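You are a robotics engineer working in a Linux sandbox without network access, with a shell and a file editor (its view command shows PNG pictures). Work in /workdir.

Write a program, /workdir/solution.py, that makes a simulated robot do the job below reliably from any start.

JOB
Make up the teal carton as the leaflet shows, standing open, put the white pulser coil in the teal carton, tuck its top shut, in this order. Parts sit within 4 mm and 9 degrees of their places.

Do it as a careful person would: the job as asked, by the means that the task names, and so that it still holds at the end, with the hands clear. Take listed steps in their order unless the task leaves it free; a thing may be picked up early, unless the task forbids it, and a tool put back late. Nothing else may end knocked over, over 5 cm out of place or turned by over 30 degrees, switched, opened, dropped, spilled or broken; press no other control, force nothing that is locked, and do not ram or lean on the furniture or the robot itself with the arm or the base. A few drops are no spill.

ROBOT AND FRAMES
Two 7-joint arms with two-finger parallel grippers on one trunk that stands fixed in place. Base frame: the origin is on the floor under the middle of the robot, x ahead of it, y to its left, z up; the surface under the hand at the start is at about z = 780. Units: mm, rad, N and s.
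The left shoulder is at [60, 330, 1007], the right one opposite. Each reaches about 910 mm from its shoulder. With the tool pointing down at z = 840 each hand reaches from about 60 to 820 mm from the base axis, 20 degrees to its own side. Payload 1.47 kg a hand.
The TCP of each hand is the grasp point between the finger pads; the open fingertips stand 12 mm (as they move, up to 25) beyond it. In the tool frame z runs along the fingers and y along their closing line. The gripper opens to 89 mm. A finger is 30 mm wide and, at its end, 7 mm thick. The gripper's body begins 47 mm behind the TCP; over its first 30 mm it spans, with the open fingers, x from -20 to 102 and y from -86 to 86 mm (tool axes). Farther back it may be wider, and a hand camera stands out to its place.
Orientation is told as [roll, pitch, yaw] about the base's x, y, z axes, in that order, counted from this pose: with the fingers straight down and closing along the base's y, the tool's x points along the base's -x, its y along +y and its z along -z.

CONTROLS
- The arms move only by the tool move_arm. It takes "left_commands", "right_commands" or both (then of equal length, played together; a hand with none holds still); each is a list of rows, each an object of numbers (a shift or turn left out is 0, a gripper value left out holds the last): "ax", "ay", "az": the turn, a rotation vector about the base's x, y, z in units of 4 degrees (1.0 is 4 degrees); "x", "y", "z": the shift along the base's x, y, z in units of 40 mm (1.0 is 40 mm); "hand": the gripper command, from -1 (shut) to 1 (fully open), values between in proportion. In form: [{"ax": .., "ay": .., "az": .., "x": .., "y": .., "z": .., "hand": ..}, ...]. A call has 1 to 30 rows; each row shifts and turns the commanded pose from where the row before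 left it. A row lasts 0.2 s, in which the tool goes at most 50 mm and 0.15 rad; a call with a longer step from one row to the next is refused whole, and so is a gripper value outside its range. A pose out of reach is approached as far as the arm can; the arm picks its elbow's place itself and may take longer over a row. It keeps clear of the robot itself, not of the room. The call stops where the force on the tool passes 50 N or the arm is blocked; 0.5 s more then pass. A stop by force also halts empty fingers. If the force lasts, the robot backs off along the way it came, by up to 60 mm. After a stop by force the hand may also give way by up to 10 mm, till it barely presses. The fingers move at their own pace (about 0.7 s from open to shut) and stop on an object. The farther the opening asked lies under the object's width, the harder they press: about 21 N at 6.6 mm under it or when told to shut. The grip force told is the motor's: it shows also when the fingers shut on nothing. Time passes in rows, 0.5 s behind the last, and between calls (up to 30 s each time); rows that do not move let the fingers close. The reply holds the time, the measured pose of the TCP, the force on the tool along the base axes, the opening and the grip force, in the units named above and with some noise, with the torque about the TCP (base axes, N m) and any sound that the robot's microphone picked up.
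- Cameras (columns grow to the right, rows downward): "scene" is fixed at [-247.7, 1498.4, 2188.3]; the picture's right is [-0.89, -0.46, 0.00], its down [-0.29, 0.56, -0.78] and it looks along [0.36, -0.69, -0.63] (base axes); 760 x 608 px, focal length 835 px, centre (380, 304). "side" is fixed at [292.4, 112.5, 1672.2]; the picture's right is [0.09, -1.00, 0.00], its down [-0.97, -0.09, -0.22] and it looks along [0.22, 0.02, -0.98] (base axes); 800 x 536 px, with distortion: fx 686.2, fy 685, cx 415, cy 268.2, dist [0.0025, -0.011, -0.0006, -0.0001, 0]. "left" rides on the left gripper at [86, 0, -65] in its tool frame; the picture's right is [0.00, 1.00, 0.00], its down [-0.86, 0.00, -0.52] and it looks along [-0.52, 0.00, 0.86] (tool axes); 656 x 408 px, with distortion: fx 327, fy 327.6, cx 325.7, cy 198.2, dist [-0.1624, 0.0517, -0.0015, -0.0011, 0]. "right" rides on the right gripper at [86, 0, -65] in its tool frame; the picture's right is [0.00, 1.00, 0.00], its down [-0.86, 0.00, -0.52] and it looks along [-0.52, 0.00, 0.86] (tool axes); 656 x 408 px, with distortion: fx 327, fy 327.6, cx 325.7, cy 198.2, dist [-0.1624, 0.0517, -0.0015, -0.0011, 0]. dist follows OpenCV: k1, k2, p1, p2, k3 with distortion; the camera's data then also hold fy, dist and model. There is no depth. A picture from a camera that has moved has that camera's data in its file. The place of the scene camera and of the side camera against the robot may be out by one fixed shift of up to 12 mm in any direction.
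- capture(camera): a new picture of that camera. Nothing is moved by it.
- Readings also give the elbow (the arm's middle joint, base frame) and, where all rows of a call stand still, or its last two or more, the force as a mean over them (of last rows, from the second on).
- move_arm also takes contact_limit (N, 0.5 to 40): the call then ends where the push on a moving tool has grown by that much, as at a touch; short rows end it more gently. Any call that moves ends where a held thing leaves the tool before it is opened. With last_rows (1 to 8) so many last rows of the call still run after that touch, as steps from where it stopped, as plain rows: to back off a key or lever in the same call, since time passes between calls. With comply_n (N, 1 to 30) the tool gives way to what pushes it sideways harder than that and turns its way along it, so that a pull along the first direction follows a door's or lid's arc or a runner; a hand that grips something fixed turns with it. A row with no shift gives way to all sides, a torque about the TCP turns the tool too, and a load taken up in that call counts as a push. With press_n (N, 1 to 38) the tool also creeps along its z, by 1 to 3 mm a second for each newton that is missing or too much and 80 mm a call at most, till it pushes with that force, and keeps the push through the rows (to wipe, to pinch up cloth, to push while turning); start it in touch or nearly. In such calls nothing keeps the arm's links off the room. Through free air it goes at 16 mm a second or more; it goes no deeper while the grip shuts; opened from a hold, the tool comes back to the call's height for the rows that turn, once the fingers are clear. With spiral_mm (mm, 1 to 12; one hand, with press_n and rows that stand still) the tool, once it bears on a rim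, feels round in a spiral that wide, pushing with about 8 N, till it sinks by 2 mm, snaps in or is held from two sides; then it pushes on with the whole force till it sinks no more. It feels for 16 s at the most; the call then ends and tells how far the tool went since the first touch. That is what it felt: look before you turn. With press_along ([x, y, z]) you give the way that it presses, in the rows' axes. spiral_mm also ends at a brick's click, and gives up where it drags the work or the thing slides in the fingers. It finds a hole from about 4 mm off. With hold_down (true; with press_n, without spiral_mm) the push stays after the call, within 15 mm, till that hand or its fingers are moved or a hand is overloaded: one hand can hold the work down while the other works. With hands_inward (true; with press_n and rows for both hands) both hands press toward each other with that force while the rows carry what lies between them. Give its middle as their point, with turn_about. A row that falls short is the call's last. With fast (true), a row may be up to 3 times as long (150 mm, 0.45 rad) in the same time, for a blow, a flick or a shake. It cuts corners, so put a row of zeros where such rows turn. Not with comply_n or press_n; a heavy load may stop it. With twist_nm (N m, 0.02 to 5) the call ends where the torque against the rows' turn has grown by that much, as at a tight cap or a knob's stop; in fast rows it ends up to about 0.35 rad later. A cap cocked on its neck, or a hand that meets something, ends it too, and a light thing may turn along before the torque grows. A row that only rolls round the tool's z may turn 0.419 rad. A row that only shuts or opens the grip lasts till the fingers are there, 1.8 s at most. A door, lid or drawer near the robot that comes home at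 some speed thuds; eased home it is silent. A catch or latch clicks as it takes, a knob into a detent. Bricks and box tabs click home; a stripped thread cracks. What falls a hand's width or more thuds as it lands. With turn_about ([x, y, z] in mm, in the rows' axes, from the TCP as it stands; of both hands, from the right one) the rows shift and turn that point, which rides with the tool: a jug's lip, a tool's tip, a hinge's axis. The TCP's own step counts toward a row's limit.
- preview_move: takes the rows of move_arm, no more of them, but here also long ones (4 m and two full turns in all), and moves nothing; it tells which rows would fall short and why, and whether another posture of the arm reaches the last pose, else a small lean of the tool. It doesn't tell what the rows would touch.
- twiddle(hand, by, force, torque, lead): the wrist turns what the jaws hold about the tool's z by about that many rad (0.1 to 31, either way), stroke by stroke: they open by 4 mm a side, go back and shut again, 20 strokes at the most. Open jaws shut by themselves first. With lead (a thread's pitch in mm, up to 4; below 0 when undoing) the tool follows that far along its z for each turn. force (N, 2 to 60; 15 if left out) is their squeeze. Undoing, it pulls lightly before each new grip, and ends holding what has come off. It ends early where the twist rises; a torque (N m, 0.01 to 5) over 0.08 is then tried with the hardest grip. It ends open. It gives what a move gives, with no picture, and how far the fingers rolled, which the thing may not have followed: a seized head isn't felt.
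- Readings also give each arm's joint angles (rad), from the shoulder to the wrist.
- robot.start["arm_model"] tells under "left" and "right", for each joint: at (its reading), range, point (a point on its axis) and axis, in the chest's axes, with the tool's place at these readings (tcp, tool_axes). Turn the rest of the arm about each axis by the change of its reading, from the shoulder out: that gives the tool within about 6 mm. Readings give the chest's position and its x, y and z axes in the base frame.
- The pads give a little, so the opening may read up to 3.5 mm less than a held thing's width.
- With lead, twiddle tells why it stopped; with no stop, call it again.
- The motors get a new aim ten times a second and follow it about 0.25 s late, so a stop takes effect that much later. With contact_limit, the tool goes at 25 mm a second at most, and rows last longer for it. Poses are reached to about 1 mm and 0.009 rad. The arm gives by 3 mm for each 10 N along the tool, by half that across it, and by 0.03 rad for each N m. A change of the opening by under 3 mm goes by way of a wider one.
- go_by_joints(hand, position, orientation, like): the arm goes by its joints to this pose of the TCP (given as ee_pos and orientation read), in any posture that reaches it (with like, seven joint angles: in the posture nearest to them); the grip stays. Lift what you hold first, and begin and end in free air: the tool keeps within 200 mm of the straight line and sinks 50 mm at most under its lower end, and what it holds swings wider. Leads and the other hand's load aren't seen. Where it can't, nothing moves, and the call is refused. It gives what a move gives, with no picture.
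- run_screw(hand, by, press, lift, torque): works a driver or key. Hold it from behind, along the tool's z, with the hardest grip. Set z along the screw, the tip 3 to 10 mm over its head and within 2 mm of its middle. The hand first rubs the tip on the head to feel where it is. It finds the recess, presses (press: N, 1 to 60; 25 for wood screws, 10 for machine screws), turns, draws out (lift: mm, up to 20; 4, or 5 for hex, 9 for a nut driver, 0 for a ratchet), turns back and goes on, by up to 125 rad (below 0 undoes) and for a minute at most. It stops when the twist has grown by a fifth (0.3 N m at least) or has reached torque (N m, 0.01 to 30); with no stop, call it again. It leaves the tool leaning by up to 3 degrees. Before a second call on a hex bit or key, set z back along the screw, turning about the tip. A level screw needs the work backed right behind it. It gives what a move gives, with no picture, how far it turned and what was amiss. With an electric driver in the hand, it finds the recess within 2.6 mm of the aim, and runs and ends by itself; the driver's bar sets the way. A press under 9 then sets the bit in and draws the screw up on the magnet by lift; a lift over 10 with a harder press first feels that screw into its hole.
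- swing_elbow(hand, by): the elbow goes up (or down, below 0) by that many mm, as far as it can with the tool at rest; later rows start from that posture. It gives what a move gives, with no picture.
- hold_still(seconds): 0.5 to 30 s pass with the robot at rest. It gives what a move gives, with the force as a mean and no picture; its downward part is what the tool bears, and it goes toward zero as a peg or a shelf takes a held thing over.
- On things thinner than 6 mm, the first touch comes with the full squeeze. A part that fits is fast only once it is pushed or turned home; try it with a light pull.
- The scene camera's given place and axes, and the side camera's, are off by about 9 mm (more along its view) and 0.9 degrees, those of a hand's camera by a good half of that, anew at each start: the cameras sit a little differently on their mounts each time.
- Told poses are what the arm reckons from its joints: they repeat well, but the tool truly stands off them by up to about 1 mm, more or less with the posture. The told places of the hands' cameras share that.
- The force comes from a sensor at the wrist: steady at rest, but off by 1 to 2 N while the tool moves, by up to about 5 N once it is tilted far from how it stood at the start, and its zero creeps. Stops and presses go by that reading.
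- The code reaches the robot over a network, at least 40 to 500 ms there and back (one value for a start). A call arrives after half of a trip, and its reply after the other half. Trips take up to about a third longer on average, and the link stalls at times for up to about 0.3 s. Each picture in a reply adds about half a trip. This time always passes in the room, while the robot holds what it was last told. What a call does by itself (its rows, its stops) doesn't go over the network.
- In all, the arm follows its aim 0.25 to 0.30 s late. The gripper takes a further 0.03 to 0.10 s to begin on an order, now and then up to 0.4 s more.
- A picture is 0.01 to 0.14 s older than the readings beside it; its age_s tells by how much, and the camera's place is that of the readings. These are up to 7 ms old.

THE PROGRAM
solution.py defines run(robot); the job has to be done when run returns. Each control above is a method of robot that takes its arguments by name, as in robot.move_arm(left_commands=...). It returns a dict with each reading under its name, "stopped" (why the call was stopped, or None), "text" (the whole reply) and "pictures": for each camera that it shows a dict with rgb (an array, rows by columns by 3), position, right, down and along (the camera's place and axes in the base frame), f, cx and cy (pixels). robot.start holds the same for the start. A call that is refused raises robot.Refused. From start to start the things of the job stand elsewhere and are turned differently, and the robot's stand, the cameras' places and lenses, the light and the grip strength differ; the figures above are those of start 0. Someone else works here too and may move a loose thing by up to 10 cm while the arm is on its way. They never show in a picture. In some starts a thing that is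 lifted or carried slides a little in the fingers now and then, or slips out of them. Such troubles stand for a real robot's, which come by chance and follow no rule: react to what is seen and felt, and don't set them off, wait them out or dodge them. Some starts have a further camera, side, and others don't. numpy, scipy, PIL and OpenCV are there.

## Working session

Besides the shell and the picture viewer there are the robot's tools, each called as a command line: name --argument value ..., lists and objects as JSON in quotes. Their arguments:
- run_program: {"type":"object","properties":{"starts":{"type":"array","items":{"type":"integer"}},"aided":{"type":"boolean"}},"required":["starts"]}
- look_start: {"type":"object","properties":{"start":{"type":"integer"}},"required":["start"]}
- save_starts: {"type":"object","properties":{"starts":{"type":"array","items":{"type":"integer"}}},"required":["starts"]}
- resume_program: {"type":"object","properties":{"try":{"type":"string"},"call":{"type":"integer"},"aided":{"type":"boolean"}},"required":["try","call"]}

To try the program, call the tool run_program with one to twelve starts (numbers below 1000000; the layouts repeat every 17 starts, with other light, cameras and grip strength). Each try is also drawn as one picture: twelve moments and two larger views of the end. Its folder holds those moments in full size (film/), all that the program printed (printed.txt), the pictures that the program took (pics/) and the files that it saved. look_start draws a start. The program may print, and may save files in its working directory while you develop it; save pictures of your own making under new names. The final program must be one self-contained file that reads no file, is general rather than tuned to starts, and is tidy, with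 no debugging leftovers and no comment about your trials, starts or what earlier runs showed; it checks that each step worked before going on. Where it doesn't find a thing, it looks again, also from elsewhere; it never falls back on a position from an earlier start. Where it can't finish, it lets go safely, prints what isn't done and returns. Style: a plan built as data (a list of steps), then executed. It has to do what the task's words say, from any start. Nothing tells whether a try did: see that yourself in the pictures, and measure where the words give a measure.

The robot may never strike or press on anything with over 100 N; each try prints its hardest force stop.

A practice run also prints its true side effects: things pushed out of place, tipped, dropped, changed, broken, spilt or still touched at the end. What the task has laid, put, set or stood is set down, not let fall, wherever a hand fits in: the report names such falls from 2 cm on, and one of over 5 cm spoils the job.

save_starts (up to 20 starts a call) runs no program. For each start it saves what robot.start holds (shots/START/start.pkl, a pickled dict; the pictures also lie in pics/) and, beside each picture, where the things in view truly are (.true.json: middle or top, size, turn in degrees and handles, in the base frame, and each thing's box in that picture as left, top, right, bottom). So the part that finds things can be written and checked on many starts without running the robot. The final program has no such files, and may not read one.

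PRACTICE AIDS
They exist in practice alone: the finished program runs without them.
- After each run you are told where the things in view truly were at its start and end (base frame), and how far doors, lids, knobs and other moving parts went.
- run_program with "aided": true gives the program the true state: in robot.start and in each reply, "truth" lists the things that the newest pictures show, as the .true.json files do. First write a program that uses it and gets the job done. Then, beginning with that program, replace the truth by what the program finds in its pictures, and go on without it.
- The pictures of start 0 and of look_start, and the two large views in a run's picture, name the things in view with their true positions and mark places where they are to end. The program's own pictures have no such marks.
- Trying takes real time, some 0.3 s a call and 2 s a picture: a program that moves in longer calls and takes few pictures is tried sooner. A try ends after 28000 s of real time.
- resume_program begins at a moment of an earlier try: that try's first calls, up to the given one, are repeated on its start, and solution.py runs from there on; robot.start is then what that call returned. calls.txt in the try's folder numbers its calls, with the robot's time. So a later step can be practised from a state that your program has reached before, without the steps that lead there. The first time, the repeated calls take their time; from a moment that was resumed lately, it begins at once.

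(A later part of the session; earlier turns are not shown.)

```bash
cd /workdir && cat src/d_job.py
```

```text
# ---------------------------------------------------------------- the job

def holder_grip(pitch, tip):
    """The left TCP in the carton frame: fingers on front and back, the hand pitched toward the top."""
    return tips(BASE, rot(X, -pitch) @ frame(-Z, Y), tip, SIDE)[0]


def across(lean=0, away=0):
    """The right hand in an end frame, closing across the lid's hinge; it leans toward the
    tuck's side and away from the left hand."""
    return rot(X, -away) @ frame(rot(Y, lean) @ -Z, Y)


def facing(point, distance, yaw, lean=0, aside=0):
    """A hand that points at a place from that far, leaning toward its camera's side and across."""
    R = rot(Z, yaw) @ rot(Y, lean) @ rot(X, aside) @ down(0)
    return pose(R, point - R @ (25, 0, distance))


ALONG = frame(-Z, -X)                  # the right hand closing along the lid's hinge
CARRY, STEADY = holder_grip(15, (0, -3.5, -4)), holder_grip(25, (0, -3.5, 9))
UPRIGHT = pose(frame(Y, -X))           # the carton on its spot, the top lid's hinge away from the robot
INVERTED = pose(rot(X, -90))
CLEAR = pose(rot(X, -3), (0, 4, 0.6))  # keeps the right hand off the left one's camera
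BETWEEN = pose(rot(X, -5), (0, -2, 1))     # the same, with the fingers between the upright dust flaps
REACHING = pose(rot(X, -8), (0, 1, 0.6))   # the same, with the fingertips low
HOLDING = pose(rot(X, -8), (0, -4, 1.3))   # the same, with a fingertip on both dust flaps
ENTRY = 101                            # a tuck bent this far goes in between the wall and the dust flaps
STATION = 170                          # the carton is made up this high over the table
SHOULDER = {"left": np.array([60, 330]), "right": np.array([60, -330])}
LOOKOUTS = ((0, (530, -20)), (30, (520, 170)), (-20, (560, -140)), (-70, (520, -20)))
CARTON, COIL = Load(SIDE, "find the carton"), Load(COIL_WIDE, "find the coil")
SIDELONG = (-0.34, -0.29, -0.17, 2.5, 1.03, 1.47, -2.24)   # the left arm with its hand level
PARKING = {"left": (pose(down(0), (380, 380, 1110)), (0.3, 0.15, 0.05, 2.0, 0.0, 1.0, 0.4)),
           "right": (pose(down(0), (400, -300, 1100)), (0.7, 0.2, 0.0, 1.6, 0.0, 1.3, 0.5))}


class Job:
    def __init__(self, robot):
        self.link = Link(robot)
        self.left, self.right = Arm(self.link, "left"), Arm(self.link, "right")
        self.views = [View(robot.start["pictures"][arm.side], arm.mount)
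                      for arm in (self.right, self.left) if arm.side in robot.start["pictures"]]
        self.carton = None             # as last seen
        self.rest = self.table = self.coil = self.spot = self.station = None
        self.grip = CARRY              # the left TCP in the carton frame
        self.E = None                  # the end being worked on
        self.coil_grip = None          # the right TCP where it took the coil, and its lean
        self.packed = False            # whether the coil is in the carton

    def park(self, arm):
        arm.rise(TABLE + 220)
        arm.swing(*PARKING[arm.side])

    def look_around(self, *likely):
        """Pictures of the table from one place after another, those of the likely places first."""
        self.park(self.right)
        self.park(self.left)
        for yaw, place in chain(((0, place[:2]) for place in likely), LOOKOUTS):
            yield self.right.look(facing(np.r_[place, TABLE], 215, yaw, -22, 15 * (place[1] > 100)))

    def set_down(self, arm, T):
        """Put a hand's load on the table with the TCP at T, and take the hand away."""
        arm.lower(T)
        arm.release(arm.load.width + 18)
        arm.back_off(85, step=15)

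    # ------------------------------------------------------------ finding things

    def find_blank(self):
        for view in chain(() if self.carton else self.views, self.look_around()):
            matches = [search(view, [lying(place, yaw, 6) for yaw in range(0, 360, 10)], 24, 4)
                       for place in patches(view, TABLE + REST)]
            score, blank = max(matches, key=lambda match: match[0], default=(0, None))
            if score > 0.45:
                self.carton, share = fit([view], blank, (1, 5, 5, 6, 0, 0, 0, 3))
                if share > 0.6:
                    self.park(self.left)
                    return
        raise Setback("the flat carton is not in sight")

    def calibrate(self, arm, poses):
        """Solve the place of a hand's camera, and that of the blank, from several views of it."""
        views = [arm.look(T) for T in poses]
        blank, share = fit(views, self.carton, (0.5, 12, 12, 4, 1, 1, 1, 3), arm.mount, reach=40)
        if share < 0.6:
            arm.mount[:] = 0
            self.park(arm)
            raise Setback("the flat carton is not where it was", "find the blank")
        arm.mount[:3] -= finger_miss(views, arm.pose, arm.gap) * arm.pose[:3, 2] @ views[-1].told[:3, :3]
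        self.carton = fit(views, blank, (2, 2, 2, 1, 1, 1, 1, 3), reach=4)[0]

    def survey(self):
        place, arm = self.carton.K[:3, 3], self.right
        toward = heading(place[:2] - SHOULDER["right"])
        self.park(arm)
        way = rot(Z, toward) @ rot(Y, -30) @ -Z
        poses = [pose(frame(way, rot(Z, toward + yaw) @ X), place - 150 * way) for yaw in (-95, -10, 75)]
        self.calibrate(arm, poses)
        self.rest = level(self.carton.K)
        views = self.views[:1] + list(islice(self.look_around(), 2))
        self.table = TableMap(views, place)
        self.find_coil(views)
        self.choose_spot()
        self.park(arm)

    def find_coil(self, views=(), likely=(), skip=()):
        """Pick out likely places in wide views, and look at each from close by."""
        arm, seen = self.right, list(skip)
        rest = apply(self.rest, [(x, 0, PIN_TOP) for x in (-25, 0, 25)])
        for view in chain(views, self.look_around(*likely)):
            for score, F in spot_coil(view, pose(p=(550, 0, TABLE + PIN_TOP)), 330, 12):
                place = F[:3, 3]
                if score < 0.06 or self.table.at(self.table.to_edge, place)[0] < 15:
                    continue
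                if all(np.linalg.norm(place - other) > 25 for other in chain(seen, rest)):
                    seen.append(place)
                    toward = heading(place[:2] - SHOULDER["right"])
                    score, F = spot_coil(arm.look(facing(place, 135, toward, -18)), pose(p=place), 30)[0]
                    if score > 0.14:
                        self.coil = F
                        return
        raise Setback("the coil is not in sight")

    def recover_coil(self):
        """Look for a lost coil in the carton, then under the hand, then all over the table."""
        under = self.right.aim[:3, 3]
        self.right.rise(TABLE + 150)
        if self.sight_contents():
            return "steady the carton"
        self.find_coil(likely=[under], skip=[self.carton.K[:3, 3]])
        return "pick up the coil"

    def look_from_three_sides(self, place):
        toward, views = heading(place[:2] - SHOULDER["right"]), []
        for turn, lean in ((-130, 32), (0, 5), (120, 32)):
            self.right.turn_to(facing(place, 180, toward + turn, lean), strict=False)
            views.append(self.right.look())
        return views

    def find_carton(self):
        """Find a carton that was dropped or moved, and see how it has come to rest."""
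        last = self.left.aim if self.carton.K[2, 3] > TABLE + 60 else self.carton.K
        last, seen = np.r_[last[:2, 3], TABLE + HALF], []
        self.park(self.right)
        self.park(self.left)
        nearby = self.look_from_three_sides(last)   # from above, an open carton shows no print
        for view in chain(nearby, self.look_around()):
            for place in sorted(patches(view, TABLE + HALF), key=lambda place: np.linalg.norm(place - last)):
                off = np.linalg.norm(place - last)
                if off > 350 or self.table.at(self.table.to_tall, place)[0] < 3:
                    continue
                if all(np.linalg.norm(place - other) > 30 for other in seen):
                    seen.append(place)
                    views = nearby if off < 40 else self.look_from_three_sides(place)
                    carton, score = locate(views, self.carton, place)
                    if score > 0.4:
                        return self.take_up(carton)
        raise Setback("the carton is not in sight")

    def take_up(self, carton):
        """Bring the hands to a carton that was found again; tells how to go on with it."""
        self.carton = carton
        if carton.upright:
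            return "restand the carton"
        if self.packed:
            raise Setback("the carton has fallen over with the coil in it")
        self.park(self.right)
        self.left.turn_to((pose(down(heading(carton.K[:3, 1])), carton.K[:3, 3] + 150 * Z), 76))
        return "lift the carton"

    def choose_spot(self):
        """The place for the carton that leaves both hands the most room, near the rest, and the
        station: a place in the air near it where the right hand reaches well."""
        def lack(have, need):
            return np.maximum(need - have, 0)

        places = np.array([(x, y, TABLE) for x in range(455, 720, 6) for y in range(-250, 250, 6)])
        rest = apply(self.rest, [(x, y, 0) for x in (-40, 0, 45) for y in (-22, 22)])
        reach = {side: np.linalg.norm(places[:, :2] - SHOULDER[side], axis=1) for side in SHOULDER}
        table, options = self.table, []
        for yaw in (-8, -2, 5, 14, 23):
            R = rot(Z, yaw)
            near = (np.r_[rest, [self.coil[:3, 3]]] - places[:, None]) @ R
            apart = np.linalg.norm(near[..., :2], axis=2)
            lane = np.hypot(lack(55, abs(near[..., 0])), lack(70, abs(near[..., 1] - 90)))
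            to_edge = table.at(table.to_edge, places)
            hemmed = 5 * lack(to_edge, 40) + 0.35 * lack(to_edge, 90) + 5 * lack(750, reach["left"])
            for behind, need in ((-100, 80), (-80, 75), (0, 112), (100, 80), (200, 45), (300, 15)):
                hemmed += 2 * lack(table.at(table.to_tall, places + R @ Y * behind), need)
            cost = hemmed + 5 * lack(645, reach["right"])
            cost += 3 * lack(apart[:, :-1].min(1), 75) + 3 * lack(lane[:, :-1].min(1), 8)
            cost += 2 * lack(apart[:, -1], 95) + 2 * lack(lane[:, -1], 22)
            cost += 1.5 * lack(self.coil_grips(places, R @ X)[1].max(0), 18)
            cost += 0.03 * np.linalg.norm(places - self.rest[:3, 3], axis=1) + 0.1 * abs(yaw - 12)
            spot = places[cost.argmin()]
            aloft = hemmed + 20 * lack(585, reach["right"]) + 0.1 * np.linalg.norm(places - spot, axis=1)
            options.append((cost.min(), pose(R, spot), pose(R, places[aloft.argmin()] + STATION * Z)))
        _, self.spot, self.station = min(options, key=lambda option: option[0])

    # ------------------------------------------------------------ opening the blank

    def sight_blank(self):
        place, yaw = self.carton.K[:3, 3], heading(self.carton.K[:3, 1])
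        self.park(self.left)
        self.calibrate(self.left, [facing(place, 115, turn, lean)
                                   for turn, lean in ((yaw - 170, -18), (yaw - 85, -18), (yaw, 12), (yaw, -15))])
        self.rest = level(self.carton.K)

    def astray(self):
        """How far the blank has to go along the rest, so that a finger gets behind its lower edge."""
        near, far = apply(inv(self.rest), self.carton.edges)
        return -8 - near[0] if near[2] < far[2] - 1 else (44 if self.carton.flat else 53) - far[0]

    def open_blank(self):
        """Squeeze the blank by its folded edges and bend it past square, so that it stays open."""
        arm, R, blank = self.left, down(90), self.carton
        near, far = apply(inv(level(blank.K)), blank.edges)
        slope, edge = heading((far - near)[::2]), np.linalg.norm(far - near) / 2
        fresh = blank.flat and near[2] > far[2] - 1    # it lies as it came, over the rest's rib
        way = 1 if fresh or slope > 0 else -1          # toward the robot or away from it
        D = level(blank.K) @ pose(rot(Y, -slope), (REST + HALF * np.sin(np.radians(blank.corner))) * Z)
        deep, steep = 13 if fresh else 8, 15 if blank.flat else 9
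        push = np.clip(self.astray() + (4.5 if fresh else 2), 1.5, 9)

        def near_finger(out, z, lean):
            return tips(D, rot(Y, -lean) @ R, (-edge - out, 0, z), OPEN, -1)

        def both(x, z, lean, gap):
            leaning = rot(Y, -way * lean) @ R
            return tips(self.rest, leaning, np.array([BLOCK + way * (x - BLOCK), 0, z]) + 10.5 * leaning[:, 2], gap)

        arm.hover(near_finger(7, 70, steep), near_finger(5, 19, steep))
        for last in (False, True):
            seen, share = fit([arm.look()], blank, (1, 4, 4, 3, 1, 1, 3, 3))
            if share < 0.4 or np.linalg.norm((seen.K - blank.K)[:3, 3]) > 4:
                raise Setback("the flat carton has moved", "find the blank" if fresh else "find the carton")
            if not last:
                arm.move(near_finger(3.5, -deep, steep), step=5, contact_limit=3)
        gripping = near_finger(-push, -min(deep, 11), 0.5)
        arm.move(near_finger(-push, -deep, steep), near_finger(-push, -deep, deep / 2), gripping,
                 step=5, turn=0.03, contact_limit=6)
        if fresh:                      # the grip stalls till the hand rises
            arm.grip(37)
            rises = [shift(arm.aim, D[:3, :3] @ by) for by in ((0, 0, 3), (0, 0, 7), (8, 0, 36.7))]
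            arm.attempt(*rises, both(24, 58, 2, 37), step=45)
            arm.attempt(both(22, 57, 12, 37), both(18.8, 54.6, 22, 37), step=10)
        else:                          # its lowest corner stays on the rest's block
            halves = np.radians(np.linspace(max(blank.corner + 12, 44), 130, 8)) / 2
            arm.attempt(*[both(36 - 17 * np.sin(half), 19 + 40 * np.sin(half), 22, 2 * SIDE * np.cos(half))
                          for half in halves], step=2.5, turn=0.05)
        if arm.gap > 80:
            arm.move(gripping[0], step=10, contact_limit=3)
            arm.grip(OPEN)
            arm.back_off(50, step=10)
            raise Setback("the flat carton does not open", "find the blank")
        self.link.wait(1)
        arm.move(both(19, 50, 22, 48), both(17, 46, 20, 58), both(14, 44, 12, 68), both(14, 44, 0, 76),
                 step=10, turn=0.05)
        self.link.wait(1)
        self.carton = lying(arm.aim[:3, 3], heading(self.rest[:3, 0]), 90)
        arm.hover(shift(arm.aim, 45 * Z))

    def sight_lying(self):
        arm, K = self.left, self.carton.K
        views = [arm.look((facing(K[:3, 3], 95, heading(K[:3, 1]), 10, aside), 76)) for aside in (-28, 0)]
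        carton, score = refit(views, self.carton)
        if score < 0.4:
            raise Setback("the carton does not lie where it was", "find the carton")
        self.carton = carton

    def put_blank_back(self):
        """Push a blank that has slipped to where it can be gripped. Only its edges are touched:
< truncated lines 276-449 >
..."top"], across(away=10), (0, 10, 75), self.right.opening))]
        carton, share = fit(views, self.carton, (4, 1, 4, 0.5, 5, 0.5))
        off = inv(self.standing) @ carton.K
        if share < 0.5 or np.linalg.norm(off[:3, 3]) > 12 or np.degrees(np.linalg.norm(rotvec(off[:3, :3]))) > 12:
            raise Setback("the carton does not stand where it was put", "find the carton")
        self.carton = carton
        return views[1]

    def steady(self):
        left = self.left
        self.sight_standing()
        T = self.carton.K @ STEADY
        out = self.carton.K[:3, 2]
        left.hover((shift(T, 45 * out + 10 * Z), 62))
        left.move(shift(T, 18 * out), T, step=10)
        self.take_hold(STEADY)
        self.inspect("top", (1.5, 1, 3, 1, 1, 1))

    # ------------------------------------------------------------ the flaps of one end

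    def trace(self, *stops, step, offset=CLEAR):
        """Lead the right hand's fingertips through stops of lean, x, z, opening and finger."""
        self.right.move(*[tips(self.E @ offset, across(lean), (x, 0, z), gap, finger)
                          for lean, x, z, gap, finger in stops], step=step, turn=0.08)

    def crease(self, end):
        """Take the tuck between the fingers and swing the lid back under it, which bends the tuck in."""
        arm, hinge = self.right, np.array([-HALF, 0, 0.5])
        E = self.E @ CLEAR
        arm.hover(tips(E, across(), hinge + 75 * Z, 56))
        arm.move(tips(E, across(), hinge + 45 * Z, 6.5)[0], step=10)
        arm.grip(6.5)
        path = ((-12, 8, 6), (-25, 15, 6), (-38, 22, 6), (-50, 27, 5), (-61, 30, 3))
        arm.move(*[tips(E, across(lean), hinge + rot(Y, lid) @ Z * LID - across(lean) @ (0, aside, 2), 6.5, -1)
                   for lid, lean, aside in path], step=5)
        arm.grip(16)
        arm.back_off(50, step=8)
        if self.sight_folds(end)[1] < 35:
            raise Setback("the tuck is not creased")

    def sight_folds(self, end):
        """The angles of a lid that stands up or leans back, and of its tuck."""
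        view = self.right.look(tips(self.E @ CLEAR, across(), (-45, -15, 85), 16))
        self.carton = folds(view, self.carton, end)
        return getattr(self.carton, end)[:2]

    def lay_back(self):
        """Bend the top lid far back, out of the coil's and the fingers' way."""
        if self.sight_folds("top")[0] > -10:
            self.unbend("top")
        self.trace((22, -8, 60, 6.5, -1), (22, -12, 29, 6.5, -1), step=20, offset=BETWEEN)
        self.trace((22, -24, 23, 6.5, -1), (20, -31, 13, 6.5, -1), step=4, offset=BETWEEN)
        self.trace((10, -38, 6, 6.5, -1), (-2, -43, 0.3, 6.5, -1), step=4)
        self.link.wait(2)
        self.trace((10, -38, 6, 6.5, -1), step=10)
        self.trace((20, -30, 14, 6.5, -1), (22, -18, 28, 6.5, -1), (10, -10, 65, 16, -1), step=10, offset=BETWEEN)
        self.carton = replace(self.carton, top=(-72, *self.carton.top[1:]))

    def widen(self):
        """Bend the weak top dust flap outward, so that the coil's foot gets past it."""
        arm = self.right
        arm.hover(tips(self.E, across(), (2, -1.5, 60), 6.5))
        arm.move(tips(self.E, across(), (2, -1.5, 12), 6.5), step=12)
        arm.move(tips(self.E, across(), (2, 15.5, 12), 6.5), step=4)
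        self.link.wait(1)
        arm.hover(tips(self.E, across(), (2, 8, 14), 6.5), tips(self.E, across(), (2, 8, 65), 16), step=12)
        self.carton = replace(self.carton, top=(*self.carton.top[:2], -25))

    def pinch_flaps(self):
        """Sweep both bottom dust flaps inward at once, and press them flat, the stiff one the deeper."""
        arm, E = self.right, self.E
        arm.hover(tips(E, ALONG, (3, 0, 60), 58))
        arm.move(tips(E, ALONG, (3, 0, 9), 58), step=15)
        arm.grip(8)
        arm.move(*[tips(E, rot(X, 6) @ ALONG, (3, 0, z), 8) for z in (5, 1.9)], step=3)
        self.link.wait(2)
        arm.hover(tips(E, ALONG, (3, 0, 65), 8), step=15)
        self.carton = replace(self.carton, bottom=(*self.carton.bottom[:2], 60))

    def push_flaps(self):
        """Fold the top dust flaps one by one with a corner of the shut fingers."""
        arm = self.right

        def corner(away, y, z, side):
            R = across(away=away)
            return tips(self.E, R, np.array([2, y, z]) + side * 15 * R[:, 0], 8)

        arm.hover(corner(0, 38, 45, 1), step=20)
        arm.move(corner(0, 38, 14, 1), corner(0, 28, 14, 1), step=6)
        arm.move(corner(0, 16, 11, 1), corner(0, 8, 6, 1), corner(0, 3, 3, 1), step=3)
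        self.link.wait(1)
        arm.move(corner(0, 3, 35, 1), corner(35, -28, 32, -1), step=20)
        arm.move(corner(35, -28, 16, -1), step=6)
        arm.move(corner(35, -18, 13, -1), corner(35, -11, 7, -1), corner(35, -8, -1.5, -1), step=3)
        self.link.wait(2)
        arm.hover(corner(35, -8, 30, -1), tips(self.E, across(), (0, 0, 65), 8), step=15)
        self.carton = replace(self.carton, top=(*self.carton.top[:2], 60))

    def sight_lid(self, end, view=None):
        """Tells whether an end is tucked shut, and notes the angles of its lid and tuck."""
        view, believed = view or self.inspect(end)[0], getattr(self.carton, end)[0]
        upright = min(believed, 0)     # till it leans over, only its blank inside shows
        for lean in (20, -20, None):   # glare may hide its print from one side
            self.carton = folds(view, self.carton, end, [*range(90, 17, -4), upright], (0, 70, ENTRY))
            lid, tuck, _ = getattr(self.carton, end)
            if lid > 10 or believed < 10 or not lean:
                return lid > 84 and tuck > 45
            view = self.right.look(tips(self.E, across(lean, 8), (1.6 * lean, -10, 85), self.right.opening))

    def bring_lid_over(self):
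        """One finger lifts the lid along its arc and tips it over while the other holds the dust flaps down."""
        self.trace((-9, -74, 58, 86, -1), step=25, offset=REACHING)
        self.right.grip(86)
        self.trace((-9, -74, -7, 86, -1), step=10, offset=REACHING)
        self.trace((-9, -63.5, -7, 79, -1), (-5, -62.8, 1, 79, -1), (-2, -60, 11, 79, -1), (0, -54.5, 19, 71, -1),
                   (0, -43.5, 26, 56, -1), (4, -26, 28, 38, -1), step=5, offset=REACHING)
        self.trace((12, 10, 3.5, 38, 1), step=5, offset=HOLDING)
        self.trace((15, 10, 3.5, 26.5, 1), step=2.5, offset=HOLDING)
        self.trace((13, -4, 22, 30.5, -1), (10, 0, 16.5, 34, -1), (3, -1, 10.8, 34, -1), step=4)

    def aim_tuck(self, end):
        """One finger holds the lid while the other bends the tuck, little by little, till it points
        at the slot behind the wall; tells whether it does."""
        arm = self.right
        doubt = np.r_[1.5, 1, 1, 1, 1, 1, 2, 0, 0, 0, 0]
        doubt[FOLDS[end]] = 5, 15
        guess = replace(self.carton, **{end: (65, getattr(self.carton, end)[1], 80)})
        self.carton = fit([arm.look()], guess, doubt, reach=10)[0]
        self.E = self.carton.K @ ENDS[end]
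        self.trace((3, -1.3, 10.8, 29, -1), (3, -1.3, 10.8, 25, -1), (11.5, 23, 5.8, 28.5, 1), step=3)
        for _ in range(9):
            tuck = cut_edges(arm.look(), self.E)[1]
            if tuck > ENTRY - 2:
                break
            arm.grip(arm.opening - np.clip((ENTRY - tuck) / 4.5, 0.8, 2.5))
        return abs(tuck - ENTRY) < 6.5

    def dip_tuck(self):
        """Take the finger off the tuck, and lower the lid till the tuck is in the slot."""
        arm = self.right
        x = apply(inv(self.E) @ arm.pose, (0, arm.gap / 2, finger_length(arm.gap)))[0] + 2
        self.trace(*[(lean, x + out, z, arm.opening, 1) for lean, out, z in ((11, 0, 5.8), (10, 0, 2.4), (2.5, 1, 2.4))],
                   step=1.5)

    def unbend(self, end):
        """Lead the lid back by the tuck's edge, and push that edge outward: the tuck opens again."""
        self.trace((5, 26, 12, 30, 1), (0, 26, 50, 30, 1), (0, 33, 45, 6.5, -1), (0, 33, 3, 6.5, -1), step=10)
        path = ((0, 20, 3), (0, 12, 8), (0, 3.5, 21), (3, -12.7, 30), (8, -31, 30), (12, -45, 23),
                (15, -53, 13.5), (15, -65, 20.5))
        self.trace(*[(lean, x + 7, z, 6.5, -1) for lean, x, z in path], step=5)
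        self.link.wait(1)
        self.trace((15, -50, 25, 6.5, -1), (5, -35, 65, 6.5, -1), step=10)
        self.carton = replace(self.carton, **{end: (-45, 70, getattr(self.carton, end)[2])})

    def tuck(self, end):
        self.sight_lid(end)
        lid = getattr(self.carton, end)[0]
        if lid < 78:
            if lid > -5:
                self.unbend(end)
            self.bring_lid_over()
            if not self.aim_tuck(end):
                self.unbend(end)
                raise Setback("the tuck does not point at the slot")
            self.dip_tuck()
        gap = self.right.opening
        self.trace((3, 4, 4.5, gap, -1), (0, 7, 0.8, gap, -1), step=2)
        self.trace((0, 8, 60, gap, -1), step=15)
        self.carton = replace(self.carton, **{end: (90, ENTRY, 90)})
        if not self.sight_lid(end):
            raise Setback("the lid is not tucked in")
        self.carton = replace(self.carton, **{end: (90, ENTRY, 90)})

    # ------------------------------------------------------------ the coil

    def coil_grips(self, middles, toward_lid):
        """Ways to take the coil by its sides, as yaw and lean, and the room that each leaves
        beside a carton standing at each of these places."""
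        def distance(points, others):
            return np.linalg.norm((points[:, None] - others)[..., :2], axis=2).min(0)

        first = wrap(heading(self.coil[:3, 0]) + 30, 180) - 30
        ways, rooms = [(yaw, lean) for lean in (0, -12) for yaw in (first, first + 180) if yaw < 175], []
        for yaw, lean in ways:
            T = pose(rot(Z, yaw) @ rot(Y, lean) @ down(0), self.coil[:3, 3])
            fingers = apply(T, [(0, y, 0) for y in (-38, -15, 15, 38)])
            body = apply(T, [(102, 0, -62), (60, 0, -62), (0, 60, -62), (0, -60, -62)])
            room = np.minimum(distance(fingers, middles) - 50,
                              distance(np.r_[fingers, body], middles + 45 * toward_lid) - 44)
            clear = self.table.at(self.table.to_tall, body).min() - 8
            rooms.append(np.minimum(room, min(2 * clear, 20)) + 0.4 * lean - 0.01 * abs(yaw + 70))
        return ways, np.array(rooms)

    def pick_coil(self):
        if self.packed:
            return "steady the carton"
        arm = self.right
        arm.hover(shift(arm.aim, 25 * Z))
        ways, rooms = self.coil_grips(self.carton.K[None, :3, 3], -self.carton.K[:3, 0])
        if rooms.max() < 0:
            self.choose_spot()
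            if np.linalg.norm((self.standing - self.carton.K)[:3, 3]) > 15:
                raise Setback("the coil lies too near the carton", "restand the carton")
        yaw, lean = ways[rooms.argmax()]
        R = rot(Z, yaw) @ rot(Y, lean) @ down(0)
        floor = self.coil[:3, 3] - PIN_TOP * Z
        arm.turn_to(tips(BASE, R, floor + 110 * Z, 40))
        for height, slack in ((50, 8), (9, 2.5)):
            stopped = arm.attempt(tips(BASE, R, floor + height * Z, 40), step=12, contact_limit=4 if height < 20 else 40)
            score, F = spot_coil(arm.look(), self.coil, 30)[0]
            off = inv(self.coil) @ F
            if score < (0.07 if np.linalg.norm(off[:3, 3]) < slack else 0.14):
                raise Setback("the coil has been moved", "find the coil")
            self.coil = F
            floor = F[:3, 3] - PIN_TOP * Z
            if stopped or np.linalg.norm(off[:3, 3]) > slack or abs(wrap(heading(off[:3, 0]), 180)) > 10:
                raise Setback("the coil is not between the fingers")
        arm.seize(COIL, 14)
        self.coil_grip = arm.aim, lean
        arm.hover(shift(arm.aim, 30 * Z), shift(arm.aim, 85 * Z))

    def put_coil_back(self):
        arm, T = self.right, self.coil_grip[0]
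        arm.rise(TABLE + 130, step=10)
        arm.turn_to(shift(T, 85 * Z))
        self.set_down(arm, T)

    def put_coil(self):
        """Lower the coil along the flap that was bent outward, and let it go as deep as the fingers fit in."""
        arm = self.right

        def over(y, z, away=self.coil_grip[1]):
            return tips(self.carton.K @ ENDS["top"], across(away=away), (0, y, z), COIL_WIDE)[0]

        arm.turn_to(over(10, 60, 10))
        carton, share = fit([arm.look()], self.carton, (3, 0.3, 3, 0.2, 3, 0.2), reach=10)
        if share < 0.35:
            self.put_coil_back()
            raise Setback("the carton does not stand where it was put", "find the carton")
        if np.linalg.norm((carton.K - self.carton.K)[:3, 3]) > 3:
            self.carton = carton
        arm.hover(over(4, 50), over(4, 34), step=15)
        arm.attempt(over(4, 22), over(0.5, 16), over(0.5, -4.5), step=4, contact_limit=3)
        if arm.pose[2, 3] > over(0, 2.5)[2, 3]:
            raise Setback("the coil does not go into the carton")
        arm.release(COIL_WIDE + 4)
        arm.hover(shift(arm.aim, 25 * Z), shift(arm.aim, 70 * Z), step=8)
        if not self.sight_contents():
            raise Setback("the coil is not seen in the carton", "find the coil")

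    def sight_contents(self):
        """Tells whether the coil stands in the carton."""
        arm, E = self.right, self.carton.K @ ENDS["top"]
        arm.turn_to(tips(E, across(), (0, -58, 62), arm.opening))
        score, F = spot_coil(arm.look(), pose(p=[*E[:2, 3], TABLE + PIN_TOP + 2]), 12)[0]
        self.packed = score > 0.08
        if self.packed:
            self.coil = F
        return self.packed

    # ------------------------------------------------------------ ending

    def finish(self):
        self.let_go()
        if not self.sight_lid("top", self.sight_standing()):
            raise Setback("the top has sprung open", "steady the carton")
        self.right.hover(shift(self.right.aim, 60 * Z))

    def clear_hands(self):
        """After a setback, lift the right hand clear, and the left one if it has come out empty."""
        with suppress(Setback):
            self.right.rise(min(self.right.pose[2, 3] + 70, TABLE + 300), step=15)
            if not self.left.load:
                self.left.grip(max(self.left.opening, 62))
                self.left.attempt(shift(self.left.pose, -50 * self.left.pose[:3, 2]), step=15)

    def give_up(self):
        """Set down what the hands hold, and take them away."""
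        left, right = self.left, self.right
        with suppress(Setback):
            if right.load == COIL:
                self.put_coil_back()
            elif right.load:
                self.set_down(right, tips(self.standing @ ENDS["top"], ALONG, (0, 0, -8.5), SIDE)[0])
            self.park(right)
        with suppress(Setback):
            if left.load and self.held[2, 1] > 0.5:
                self.stand()
            elif left.load:
                self.set_down(left, shift(self.spot, (HALF + 1) * Z) @ CARRY)
            left.rise(TABLE + 150)
```

```bash
cd /workdir && sed -n 270,455p src/d_job.py
```

```text
        if score < 0.4:
            raise Setback("the carton does not lie where it was", "find the carton")
        self.carton = carton

    def put_blank_back(self):
        """Push a blank that has slipped to where it can be gripped. Only its edges are touched:
        squashed flat, it would not open any more."""
        def stroke(R, gap, finger, *stops):
            return [tips(self.rest, R, (x, 0, z), gap, finger) for x, z in stops]

        arm = self.left
        for _ in range(5):
            near, far = apply(inv(self.rest), self.carton.edges)
            by = self.astray()
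            if abs(far[1]) > 25 or near[0] < -65 or far[2] < 10:
                raise Setback("the flat carton has fallen off its rest", "find the carton")
            if abs(by) < 3.5:
                return "open the blank"
            if by > 0:                 # with a finger on either side of the rest
                x = near[0] - 15
                path = stroke(down(0), 52, 0, (x - 10, 80), (x - 8, 30), (x - 8, 5), (x + by, 5), (x + by - 5, 5))
            else:
                x, touch = far[0], max(far[0] + by - 0.18 * (far[2] - 12), 45.5)
                path = stroke(rot(Y, 10) @ down(90), OPEN, 1,
                              (x - 12, 85), (x + 3, 40), (x + 3, 12), (touch, 12), (x + by + 5, 12))
            arm.turn_to(path[0])
            arm.hover(path[1], step=20)
            arm.attempt(*path[2:], step=3, contact_limit=3)
            arm.hover(shift(arm.aim, 70 * Z), step=15)
            self.carton = replace(self.carton, K=shift(self.carton.K, by * self.rest[:3, 0]))
            self.sight_lying()
        raise Setback("the flat carton does not go back into its place")

    def lift_carton(self):
        """Take the lying carton by its upright walls and bring it to the station, bottom up."""
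        arm = self.left
        self.sight_lying()
        if self.carton.corner < 50:
            raise Setback("the carton has folded flat again", "put the blank back")
        quarter = self.carton.quarter
        grip = shift(CARRY, quarter % 2 * 10 * Y)
        place, toward_top = self.carton.K[:3, 3], self.carton.K[:3, 1]
        slope = np.clip(np.degrees(np.arcsin(toward_top[2])), -15, 30)
        T = pose(rot(Z, heading(toward_top) - 90) @ rot(X, slope), place) @ grip
        arm.move(shift(T, 25 * Z), T, step=15)
        self.take_hold(pose(rot(Y, 90 * quarter)) @ grip if quarter else CARRY)
        arm.move(shift(T, 40 * Z), step=10)
        arm.turn_to(pose(self.station[:3, :3], place + 70 * Z) @ grip)
        arm.hover(self.station @ INVERTED @ CARRY)

    # ------------------------------------------------------------ the carton in the left hand

    def take_hold(self, grip):
        self.left.seize(CARTON, 38)
        self.grip = grip

    @property
    def held(self):
        """Where the carton should be, going by the left hand."""
        return self.left.pose @ inv(self.grip)

    def inspect(self, end, doubt=(1.5, 3, 3, 3, 1, 1, 4)):
        """Look at the held carton from both hands; returns the right one's view, and how far the
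        carton is off its place."""
        arm, K = self.right, self.held
        views = [self.left.look(), arm.look(tips(K @ ENDS[end], across(away=20), (0, 15, 80), arm.opening))]
        self.carton, share = fit(views, replace(self.carton, K=K), doubt)
        self.E = self.carton.K @ ENDS[end]
        if share < 0.4:
            raise Setback("the carton is not seen in the left hand")
        off = inv(K) @ self.carton.K
        return views[1], off[:3, 3], np.degrees(rotvec(off[:3, :3]))

    def reseat(self, grip, pinch):
        """Take the carton by its sides, and let the left hand grip it anew: that squares it.
        If the left hand is to come from another side, it makes room for the turn."""
        left, right, end = self.left, self.right, ENDS["bottom"]
        K, T, turning = self.held, left.pose, self.grip[:3, 2] @ grip[:3, 2] < 0.7
        off = inv(K) @ self.carton.K
        tilt = np.degrees(rotvec(off[:3, :3])[0])
        E = K @ pose(rot(X, tilt * (abs(tilt) > 3)), off[:3, 3] * (0, 1, 1)) @ end
        right.turn_to(tips(E, ALONG, (0, 0, 75), 60))
        right.move(tips(E, ALONG, (0, 0, 30), 60), tips(E, ALONG, (0, 0, -8.5), SIDE)[0], step=15)
        right.grip(pinch)
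        left.release(66 if turning else 54)
        try:
            goal = tips(T @ inv(grip) @ end, ALONG, (0, 0, -8.5), SIDE)[0]
            if turning:
                left.back_off(55, step=15)
                right.turn_to(goal, strict=False)
                left.move(T, step=10)
            right.attempt(goal, step=3, turn=0.05)
            self.take_hold(grip)
        finally:
            right.grip(58)
            right.back_off(85, step=20)

    def square(self):
        if self.grip[:3, 2] @ CARRY[:3, 2] < 0.7:
            self.carton = replace(self.carton, K=self.held)
            self.reseat(CARRY, 42)
        self.right.hover(tips(self.held @ ENDS["bottom"], across(away=20), (0, 60, 120), 60))
        self.inspect("bottom", (1.5, 5, 5, 6, 1, 1, 10))
        self.reseat(CARRY, 43)
        self.carton = replace(self.carton, corner=90)
        _, off, turn = self.inspect("bottom")
        if abs(self.carton.corner - 90) > 5 or abs(off).max() > 4.5 or abs(turn).max() > 4:
            raise Setback("the carton is not square in the hand")

    def roll(self, way, K):
        left, right = self.left, self.right
        right.hover(shift(right.aim, (0, -120, 40)))
        left.hover(left.aim @ pose(rot(Z, 90 * way)), self.station @ K @ STEADY)

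    def turn_over(self):
        self.reseat(STEADY, 41)
        self.roll(1, UPRIGHT)
        _, off, turn = self.inspect("top")
        if abs(off).max() > 5 or abs(turn).max() > 5:
            self.roll(-1, INVERTED)
            self.inspect("bottom", (1.5, 5, 5, 6, 1, 1, 2))
            raise Setback("the carton has slid in the fingers")

    # ------------------------------------------------------------ the carton on its spot

    @property
    def standing(self):
        return shift(self.spot, (HALF + 1) * Z) @ UPRIGHT

    def stand(self):
        left, right = self.left, self.right
        right.hover(shift(right.aim, (0, -90, 20)))
        if not left.lower(self.standing @ self.grip):
            left.hover(shift(left.aim, 90 * Z))
            self.coil = shift(self.spot, PIN_TOP * Z)   # nothing else is loose on the table
            self.choose_spot()
            raise Setback("something is in the way of the carton")
        self.carton = replace(self.carton, K=self.standing)
        self.let_go()
        try:
            self.sight_standing()
        finally:
            left.hover(shift(left.aim, self.spot[:3, :3] @ (0, 110, 110)))

    def restand(self):
        """Carry the standing carton to its spot and hold it there, or over it if the lid is yet to be laid back."""
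        arm, E = self.right, self.carton.K @ ENDS["top"]
        arm.turn_to(tips(E, ALONG, (0, 0, 75), 66))
        arm.move(tips(E, ALONG, (0, 0, 30), 66), tips(E, ALONG, (0, 0, -8.5), SIDE)[0], step=15)
        arm.seize(CARTON, 38)
        T = tips(self.standing @ ENDS["top"], ALONG, (0, 0, -8.5), SIDE)[0]
        arm.hover(shift(arm.aim, 45 * Z), step=15)
        arm.turn_to(shift(T, 45 * Z))
        self.set_down(arm, T)
        self.carton = replace(self.carton, K=self.standing)
        self.steady()
        if self.packed:
            return "fold the top dust flaps"
        if self.carton.top[0] > -50:
            arm.hover(shift(arm.aim, (0, -120, 150)))
            self.left.hover(shift(self.left.aim, 45 * Z), self.station @ UPRIGHT @ STEADY)
            self.inspect("top")
        return "crease the top tuck"

    def let_go(self):
        """Open the left hand and draw it out level, from under the lid."""
        left = self.left
        left.release(62)
        T = pose(left.aim[:3, :3], [*left.aim[:2, 3], (self.carton.K @ STEADY)[2, 3]])
        out = self.carton.K[:3, 2]
        left.hover(T, shift(T, 22 * out), shift(T, 45 * out + 8 * Z), step=8)

    def sight_standing(self):
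        """Measure the free carton with both cameras; returns the view from above."""
        K = self.carton.K
        T = K @ STEADY
        if self.left.aim[2, 2] < -0.9:
            self.left.swing(shift(T, 240 * K[:3, 2] + 200 * Z), SIDELONG)
        views = [self.left.look(shift(T, 30 * Z - 135 * T[:3, 2])),
                 self.right.look(tips(K @ ENDS["top"], across(away=10), (0, 10, 75), self.right.opening))]
        carton, share = fit(views, self.carton, (4, 1, 4, 0.5, 5, 0.5))
        off = inv(self.standing) @ carton.K
        if share < 0.5 or np.linalg.norm(off[:3, 3]) > 12 or np.degrees(np.linalg.norm(rotvec(off[:3, :3]))) > 12:
            raise Setback("the carton does not stand where it was put", "find the carton")
        self.carton = carton
        return views[1]
```

```bash
cd /workdir && cat src/a_geom.py src/b_arm.py src/e_plan.py
```

```text
"""Make up a reverse tuck end carton, put the pulser coil in and tuck the top shut.

The left hand opens the flat blank and holds the carton, the right hand works its flaps.

Carton frame: origin in the middle, x toward the front (the panel with the bottom lid),
y toward the top, z toward the side that the left hand comes from.
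End frame: origin in the middle of an opening, z out of it, x from the lid's hinge toward
the side where the tuck goes in, y away from the left hand.
Units: mm, degrees and N.
"""
import re
from collections import Counter, namedtuple
from contextlib import suppress
from dataclasses import dataclass, replace
from itertools import chain, islice, product

import cv2
import numpy as np
from scipy.spatial import ConvexHull
from scipy.spatial.transform import Rotation

TABLE = 780.0            # height of the table
SIDE = 44.0              # the carton is a cube
HALF = SIDE / 2
LID, TUCK, FLAP = 43.0, 13.3, 21.4
CARD = 0.3               # half the thickness of the card
REST, BLOCK = 16.5, 23.0  # the blank lies this high on its rest; the middle of the rest's block
COIL_WIDE = 24.0         # width of the coil's white block
PIN, PIN_TOP = 9.7, 19.0  # its copper pins: how far from the middle, how high
OPEN = 88.8              # widest opening of a gripper
BEVEL = 1.2              # of the fingertips' corners
MOUNT_DOUBT = (3, 3, 8, 0.4, 0.4, 0.4)   # how far a hand camera may sit off its told place
PLAIN, TEAL, NAVY = range(3)             # the inks on the carton
X, Y, Z = np.eye(3)


class Setback(Exception):
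    """A step did not work; the plan goes on at the step named as remedy, or tries this one again."""

    def __init__(self, what, remedy=None):
        super().__init__(what)
        self.remedy = remedy


# ---------------------------------------------------------------- geometry

def unit(v):
    v = np.asarray(v, float)
    return v / np.linalg.norm(v)


def rot(axis, degrees):
    return cv2.Rodrigues(unit(axis) * np.radians(degrees))[0]


def rotvec(R):
    return Rotation.from_matrix(R).as_rotvec()


def pose(R=np.eye(3), p=(0, 0, 0)):
    T = np.eye(4)
    T[:3, :3], T[:3, 3] = R, p
    return T


def frame(z, x):
    z = unit(z)
    x = unit(x - z * (x @ z))
    return np.column_stack([x, np.cross(z, x), z])


def inv(T):
    return pose(T[:3, :3].T, -T[:3, :3].T @ T[:3, 3])


def apply(T, points):
    return np.asarray(points, float) @ T[:3, :3].T + T[:3, 3]


def shift(T, by):
    return pose(T[:3, :3], T[:3, 3] + by)


def nudge(change):
    """The motion given by a shift and a rotation vector in degrees."""
    return pose(cv2.Rodrigues(np.radians(change[3:6]))[0], change[:3])


def about(point, axis, degrees):
    """The motion that turns things about a line."""
    R = rot(axis, degrees)
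    return pose(R, point - R @ point)


def heading(v):
    return np.degrees(np.arctan2(v[1], v[0]))


def wrap(angle, period=360.0):
    return (angle + period / 2) % period - period / 2


def down(yaw):
    """Fingers straight down, the camera on the side that yaw points to."""
    return frame(-Z, rot(Z, yaw) @ X)


def level(K):
    """The frame on the table under a lying carton, with y toward its top."""
    return pose(rot(Z, heading(K[:3, 1]) - 90), [*K[:2, 3], TABLE])


def finger_length(gap):
    """How far the fingertips stand beyond the TCP; the fingers swing on parallel links."""
    return np.sqrt(55.0 ** 2 - (gap / 2 - 9) ** 2) - 30.04


def tips(F, R, point, gap, finger=0):
    """Waypoint with the fingertips at a point of the frame F: their middle (finger 0), or the
    inner edge of the finger on the tool's +y (1) or -y (-1) side."""
    tcp = np.asarray(point, float) - R[:, 2] * finger_length(gap) - R[:, 1] * finger * gap / 2
    return F @ pose(R, tcp), gap


BASE = pose()
ENDS = {"bottom": pose(frame(-Y, -X), -HALF * Y), "top": pose(frame(Y, X), HALF * Y)}
FOLDS = {"top": slice(7, 9), "bottom": slice(9, 11)}   # their places among a carton's changes


# ---------------------------------------------------------------- the arms

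class Link:
    """The robot and its newest readings."""

    def __init__(self, robot):
        self.robot = robot
        self.reading = robot.start

    def call(self, control, **arguments):
        try:
            self.reading = getattr(self.robot, control)(**arguments)
        except self.robot.Refused as refusal:
            raise Setback(f"{control} was refused: {refusal}") from refusal
        return self.reading["stopped"]

    def wait(self, seconds):
        self.call("hold_still", seconds=seconds)


Load = namedtuple("Load", "width remedy")   # what a hand holds, and the step that finds it if it is lost


class Arm:
    """One arm. Waypoints are poses of the TCP, or pairs of a pose and an opening."""
    SHORT = "it fell short"

    def __init__(self, link, side):
        self.link, self.side = link, side
        self.aim = self.pose
        self.opening = self.gap
        self.mount = np.zeros(6)       # how the camera sits off its told place
        self.load = None

    def read(self, name):
        return self.link.reading[f"{self.side}_{name}"]

    @property
    def pose(self):
        turn = Rotation.from_euler("xyz", self.read("orientation")).as_matrix()
        return pose(turn @ down(180), self.read("ee_pos"))

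    @property
    def gap(self):
        return self.read("finger_gap")

    @property
    def force(self):
        return np.array(self.read("contact_force"))

    def look(self, *waypoints):
        """A picture from the end of these waypoints, or from as near to it as the arm reaches."""
        if waypoints:
            self.hover(*waypoints, strict=False)
        return View(self.link.robot.capture(camera=self.side)["pictures"][self.side], self.mount)

    def rows(self, waypoints, step, turn):
        """Rows of move_arm along the waypoints, each with the pose and opening it ends at."""
        rows, T, gap = [], self.aim, self.opening
        for waypoint in waypoints:
            goal, goal_gap = waypoint if isinstance(waypoint, tuple) else (waypoint, gap)
            way, spin = goal[:3, 3] - T[:3, 3], rotvec(goal[:3, :3] @ T[:3, :3].T)
            n = int(np.ceil(max(np.linalg.norm(way) / step, np.linalg.norm(spin) / turn, 1)))
            values = np.r_[way / 40, np.degrees(spin) / 4] / n
            for part in np.arange(1, n + 1) / n:
                row = dict(zip(("x", "y", "z", "ax", "ay", "az"), values.tolist()))
                opening = gap + (goal_gap - gap) * part
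                if goal_gap != gap:
                    row["hand"] = self.command(opening)
                there = pose(cv2.Rodrigues(spin * part)[0] @ T[:3, :3], T[:3, 3] + way * part)
                rows.append((row, there, opening))
            T, gap = goal, goal_gap
        return rows

    @staticmethod
    def command(gap):
        return float(np.clip(gap / 44.5 - 1, -1, 1))

    def attempt(self, *waypoints, step=40, turn=0.13, **options):
        """Go along the waypoints; returns why the arm stopped short, or None."""
        rows = self.rows(waypoints, step, turn)
        while rows:
            batch = rows[:30]
            stopped = self.send([row for row, _, _ in batch], **options)
            if not stopped:
                _, self.aim, self.opening = batch[-1]
                rows = rows[30:]
                if np.linalg.norm((self.pose - self.aim)[:3, 3]) < 6:
                    continue
                stopped = self.SHORT
            self.aim = self.pose
            row = re.search(r"row (\d+)", stopped)
            if "held thing left" not in stopped or not row:
                return stopped
            # The opening shows no loss, so it was only a flap that slipped off a finger.
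            rest = rows[min(int(row.group(1)), len(rows)) - 1:]
            rows = self.rows([(T, gap) for _, T, gap in rest], step, turn)
        return None

    def send(self, rows, **options):
        stopped = self.link.call("move_arm", **{f"{self.side}_commands": rows}, **options)
        if self.load and self.gap < self.load.width - 4:
            remedy, self.load, self.aim = self.load.remedy, None, self.pose
            raise Setback(f"the {self.side} hand has lost its load", remedy)
        return stopped

    def move(self, *waypoints, strict=True, **options):
        """Go along the waypoints; unless strict, as near to them as the arm reaches."""
        stopped = self.attempt(*waypoints, **options)
        if stopped and (strict or stopped != self.SHORT):
            raise Setback(f"the {self.side} arm stopped: {stopped}")

    def hover(self, *waypoints, **options):
        """Move to a place in free air, and count what follows from where the tool truly is."""
        self.move(*waypoints, **options)
        self.aim = self.pose

    def turn_to(self, waypoint, **options):
        """Hover to a waypoint with the fingers down, turning the way that the wrist allows."""
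        T = waypoint[0] if isinstance(waypoint, tuple) else waypoint
        now, then = (wrap(heading(F[:3, 0]) - 30) + 30 for F in (self.aim, T))
        between = [pose(down((now + then) / 2), (self.aim + T)[:3, 3] / 2)] if abs(now - then) > 150 else []
        self.hover(*between, waypoint, **options)

    def rise(self, height, **options):
        if self.aim[2, 3] < height:
            self.hover(shift(self.aim, (height - self.aim[2, 3]) * Z), strict=False, **options)

    def back_off(self, distance, **options):
        self.hover(shift(self.aim, -self.aim[:3, 2] * distance), **options)

    def grip(self, gap):
        self.send([{"hand": self.command(gap)}])
        self.opening = gap

    def seize(self, load, gap):
        """Shut on a thing, and watch from now on that it stays in the fingers."""
        self.grip(gap)
        if abs(self.gap - load.width) > 4:
            raise Setback(f"the {self.side} hand has missed its grip", load.remedy)
        self.load = load

    def release(self, gap):
        self.load = None
        self.grip(gap)

    def lower(self, T):
        """Bring the load down to a pose till it touches; tells whether it got there."""
        self.hover(shift(T, 45 * Z))
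        self.attempt(shift(T, 6 * Z), step=5, contact_limit=5)
        self.attempt(shift(T, -6 * Z), step=1, contact_limit=3.5)
        return self.pose[2, 3] < T[2, 3] + 10

    def swing(self, T, posture):
        """Go to a pose high in free air by the joints, in about the posture given."""
        angles = Rotation.from_matrix(T[:3, :3] @ down(180).T).as_euler("xyz")
        stopped = self.link.call("go_by_joints", hand=self.side, position=T[:3, 3].tolist(),
                                 orientation=angles.tolist(), like=list(posture))
        self.aim = self.pose
        if stopped:
            raise Setback(f"the {self.side} arm stopped: {stopped}")


# ---------------------------------------------------------------- the plan

# A lasting step stays done when a setback leads back to an earlier one.
Step = namedtuple("Step", "name action arguments lasting", defaults=((), False))

PLAN = [
    Step("find the blank", Job.find_blank),
    Step("survey the table", Job.survey, lasting=True),
    Step("measure the blank", Job.sight_blank),
    Step("open the blank", Job.open_blank),
    Step("lift the carton", Job.lift_carton),
    Step("square the carton", Job.square),
    Step("crease the bottom tuck", Job.crease, ("bottom",), lasting=True),
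    Step("fold the bottom dust flaps", Job.pinch_flaps, lasting=True),
    Step("tuck the bottom shut", Job.tuck, ("bottom",), lasting=True),
    Step("turn the carton over", Job.turn_over),
    Step("crease the top tuck", Job.crease, ("top",), lasting=True),
    Step("lay the top lid back", Job.lay_back),
    Step("widen the opening", Job.widen),
    Step("stand the carton", Job.stand),
    Step("pick up the coil", Job.pick_coil),
    Step("put the coil in", Job.put_coil),
    Step("steady the carton", Job.steady),
    Step("fold the top dust flaps", Job.push_flaps, lasting=True),
    Step("tuck the top shut", Job.tuck, ("top",)),
    Step("let go", Job.finish),
]
# These run only after a setback; each tells at which step the work goes on.
REMEDIES = [
    Step("put the blank back", Job.put_blank_back),
    Step("find the carton", Job.find_carton),
    Step("restand the carton", Job.restand),
    Step("find the coil", Job.recover_coil),
]
TRIES = 4


def execute(job, plan, remedies):
    steps = {step.name: step for step in plan + remedies}
    names = [step.name for step in plan]
    following = dict(zip(names, names[1:]))
    failures, done = Counter(), set()
    name = reached = names[0]
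    while name:
        step = steps[name]
        reached = name if name in names else reached
        try:
            onward = None if name in done else step.action(job, *step.arguments)
            if step.lasting:
                done.add(name)
            name = onward or following.get(name)
        except Setback as setback:
            print(f"{name}: {setback}")
            failures[name] += 1
            job.clear_hands()
            if failures[name] >= TRIES:
                job.give_up()
                print("Not done:", ", ".join(n for n in names[names.index(reached):] if n not in done))
                return
            name = setback.remedy or name
    print("The coil is in the carton, and the carton is shut.")


def run(robot):
    execute(Job(robot), PLAN, REMEDIES)
```

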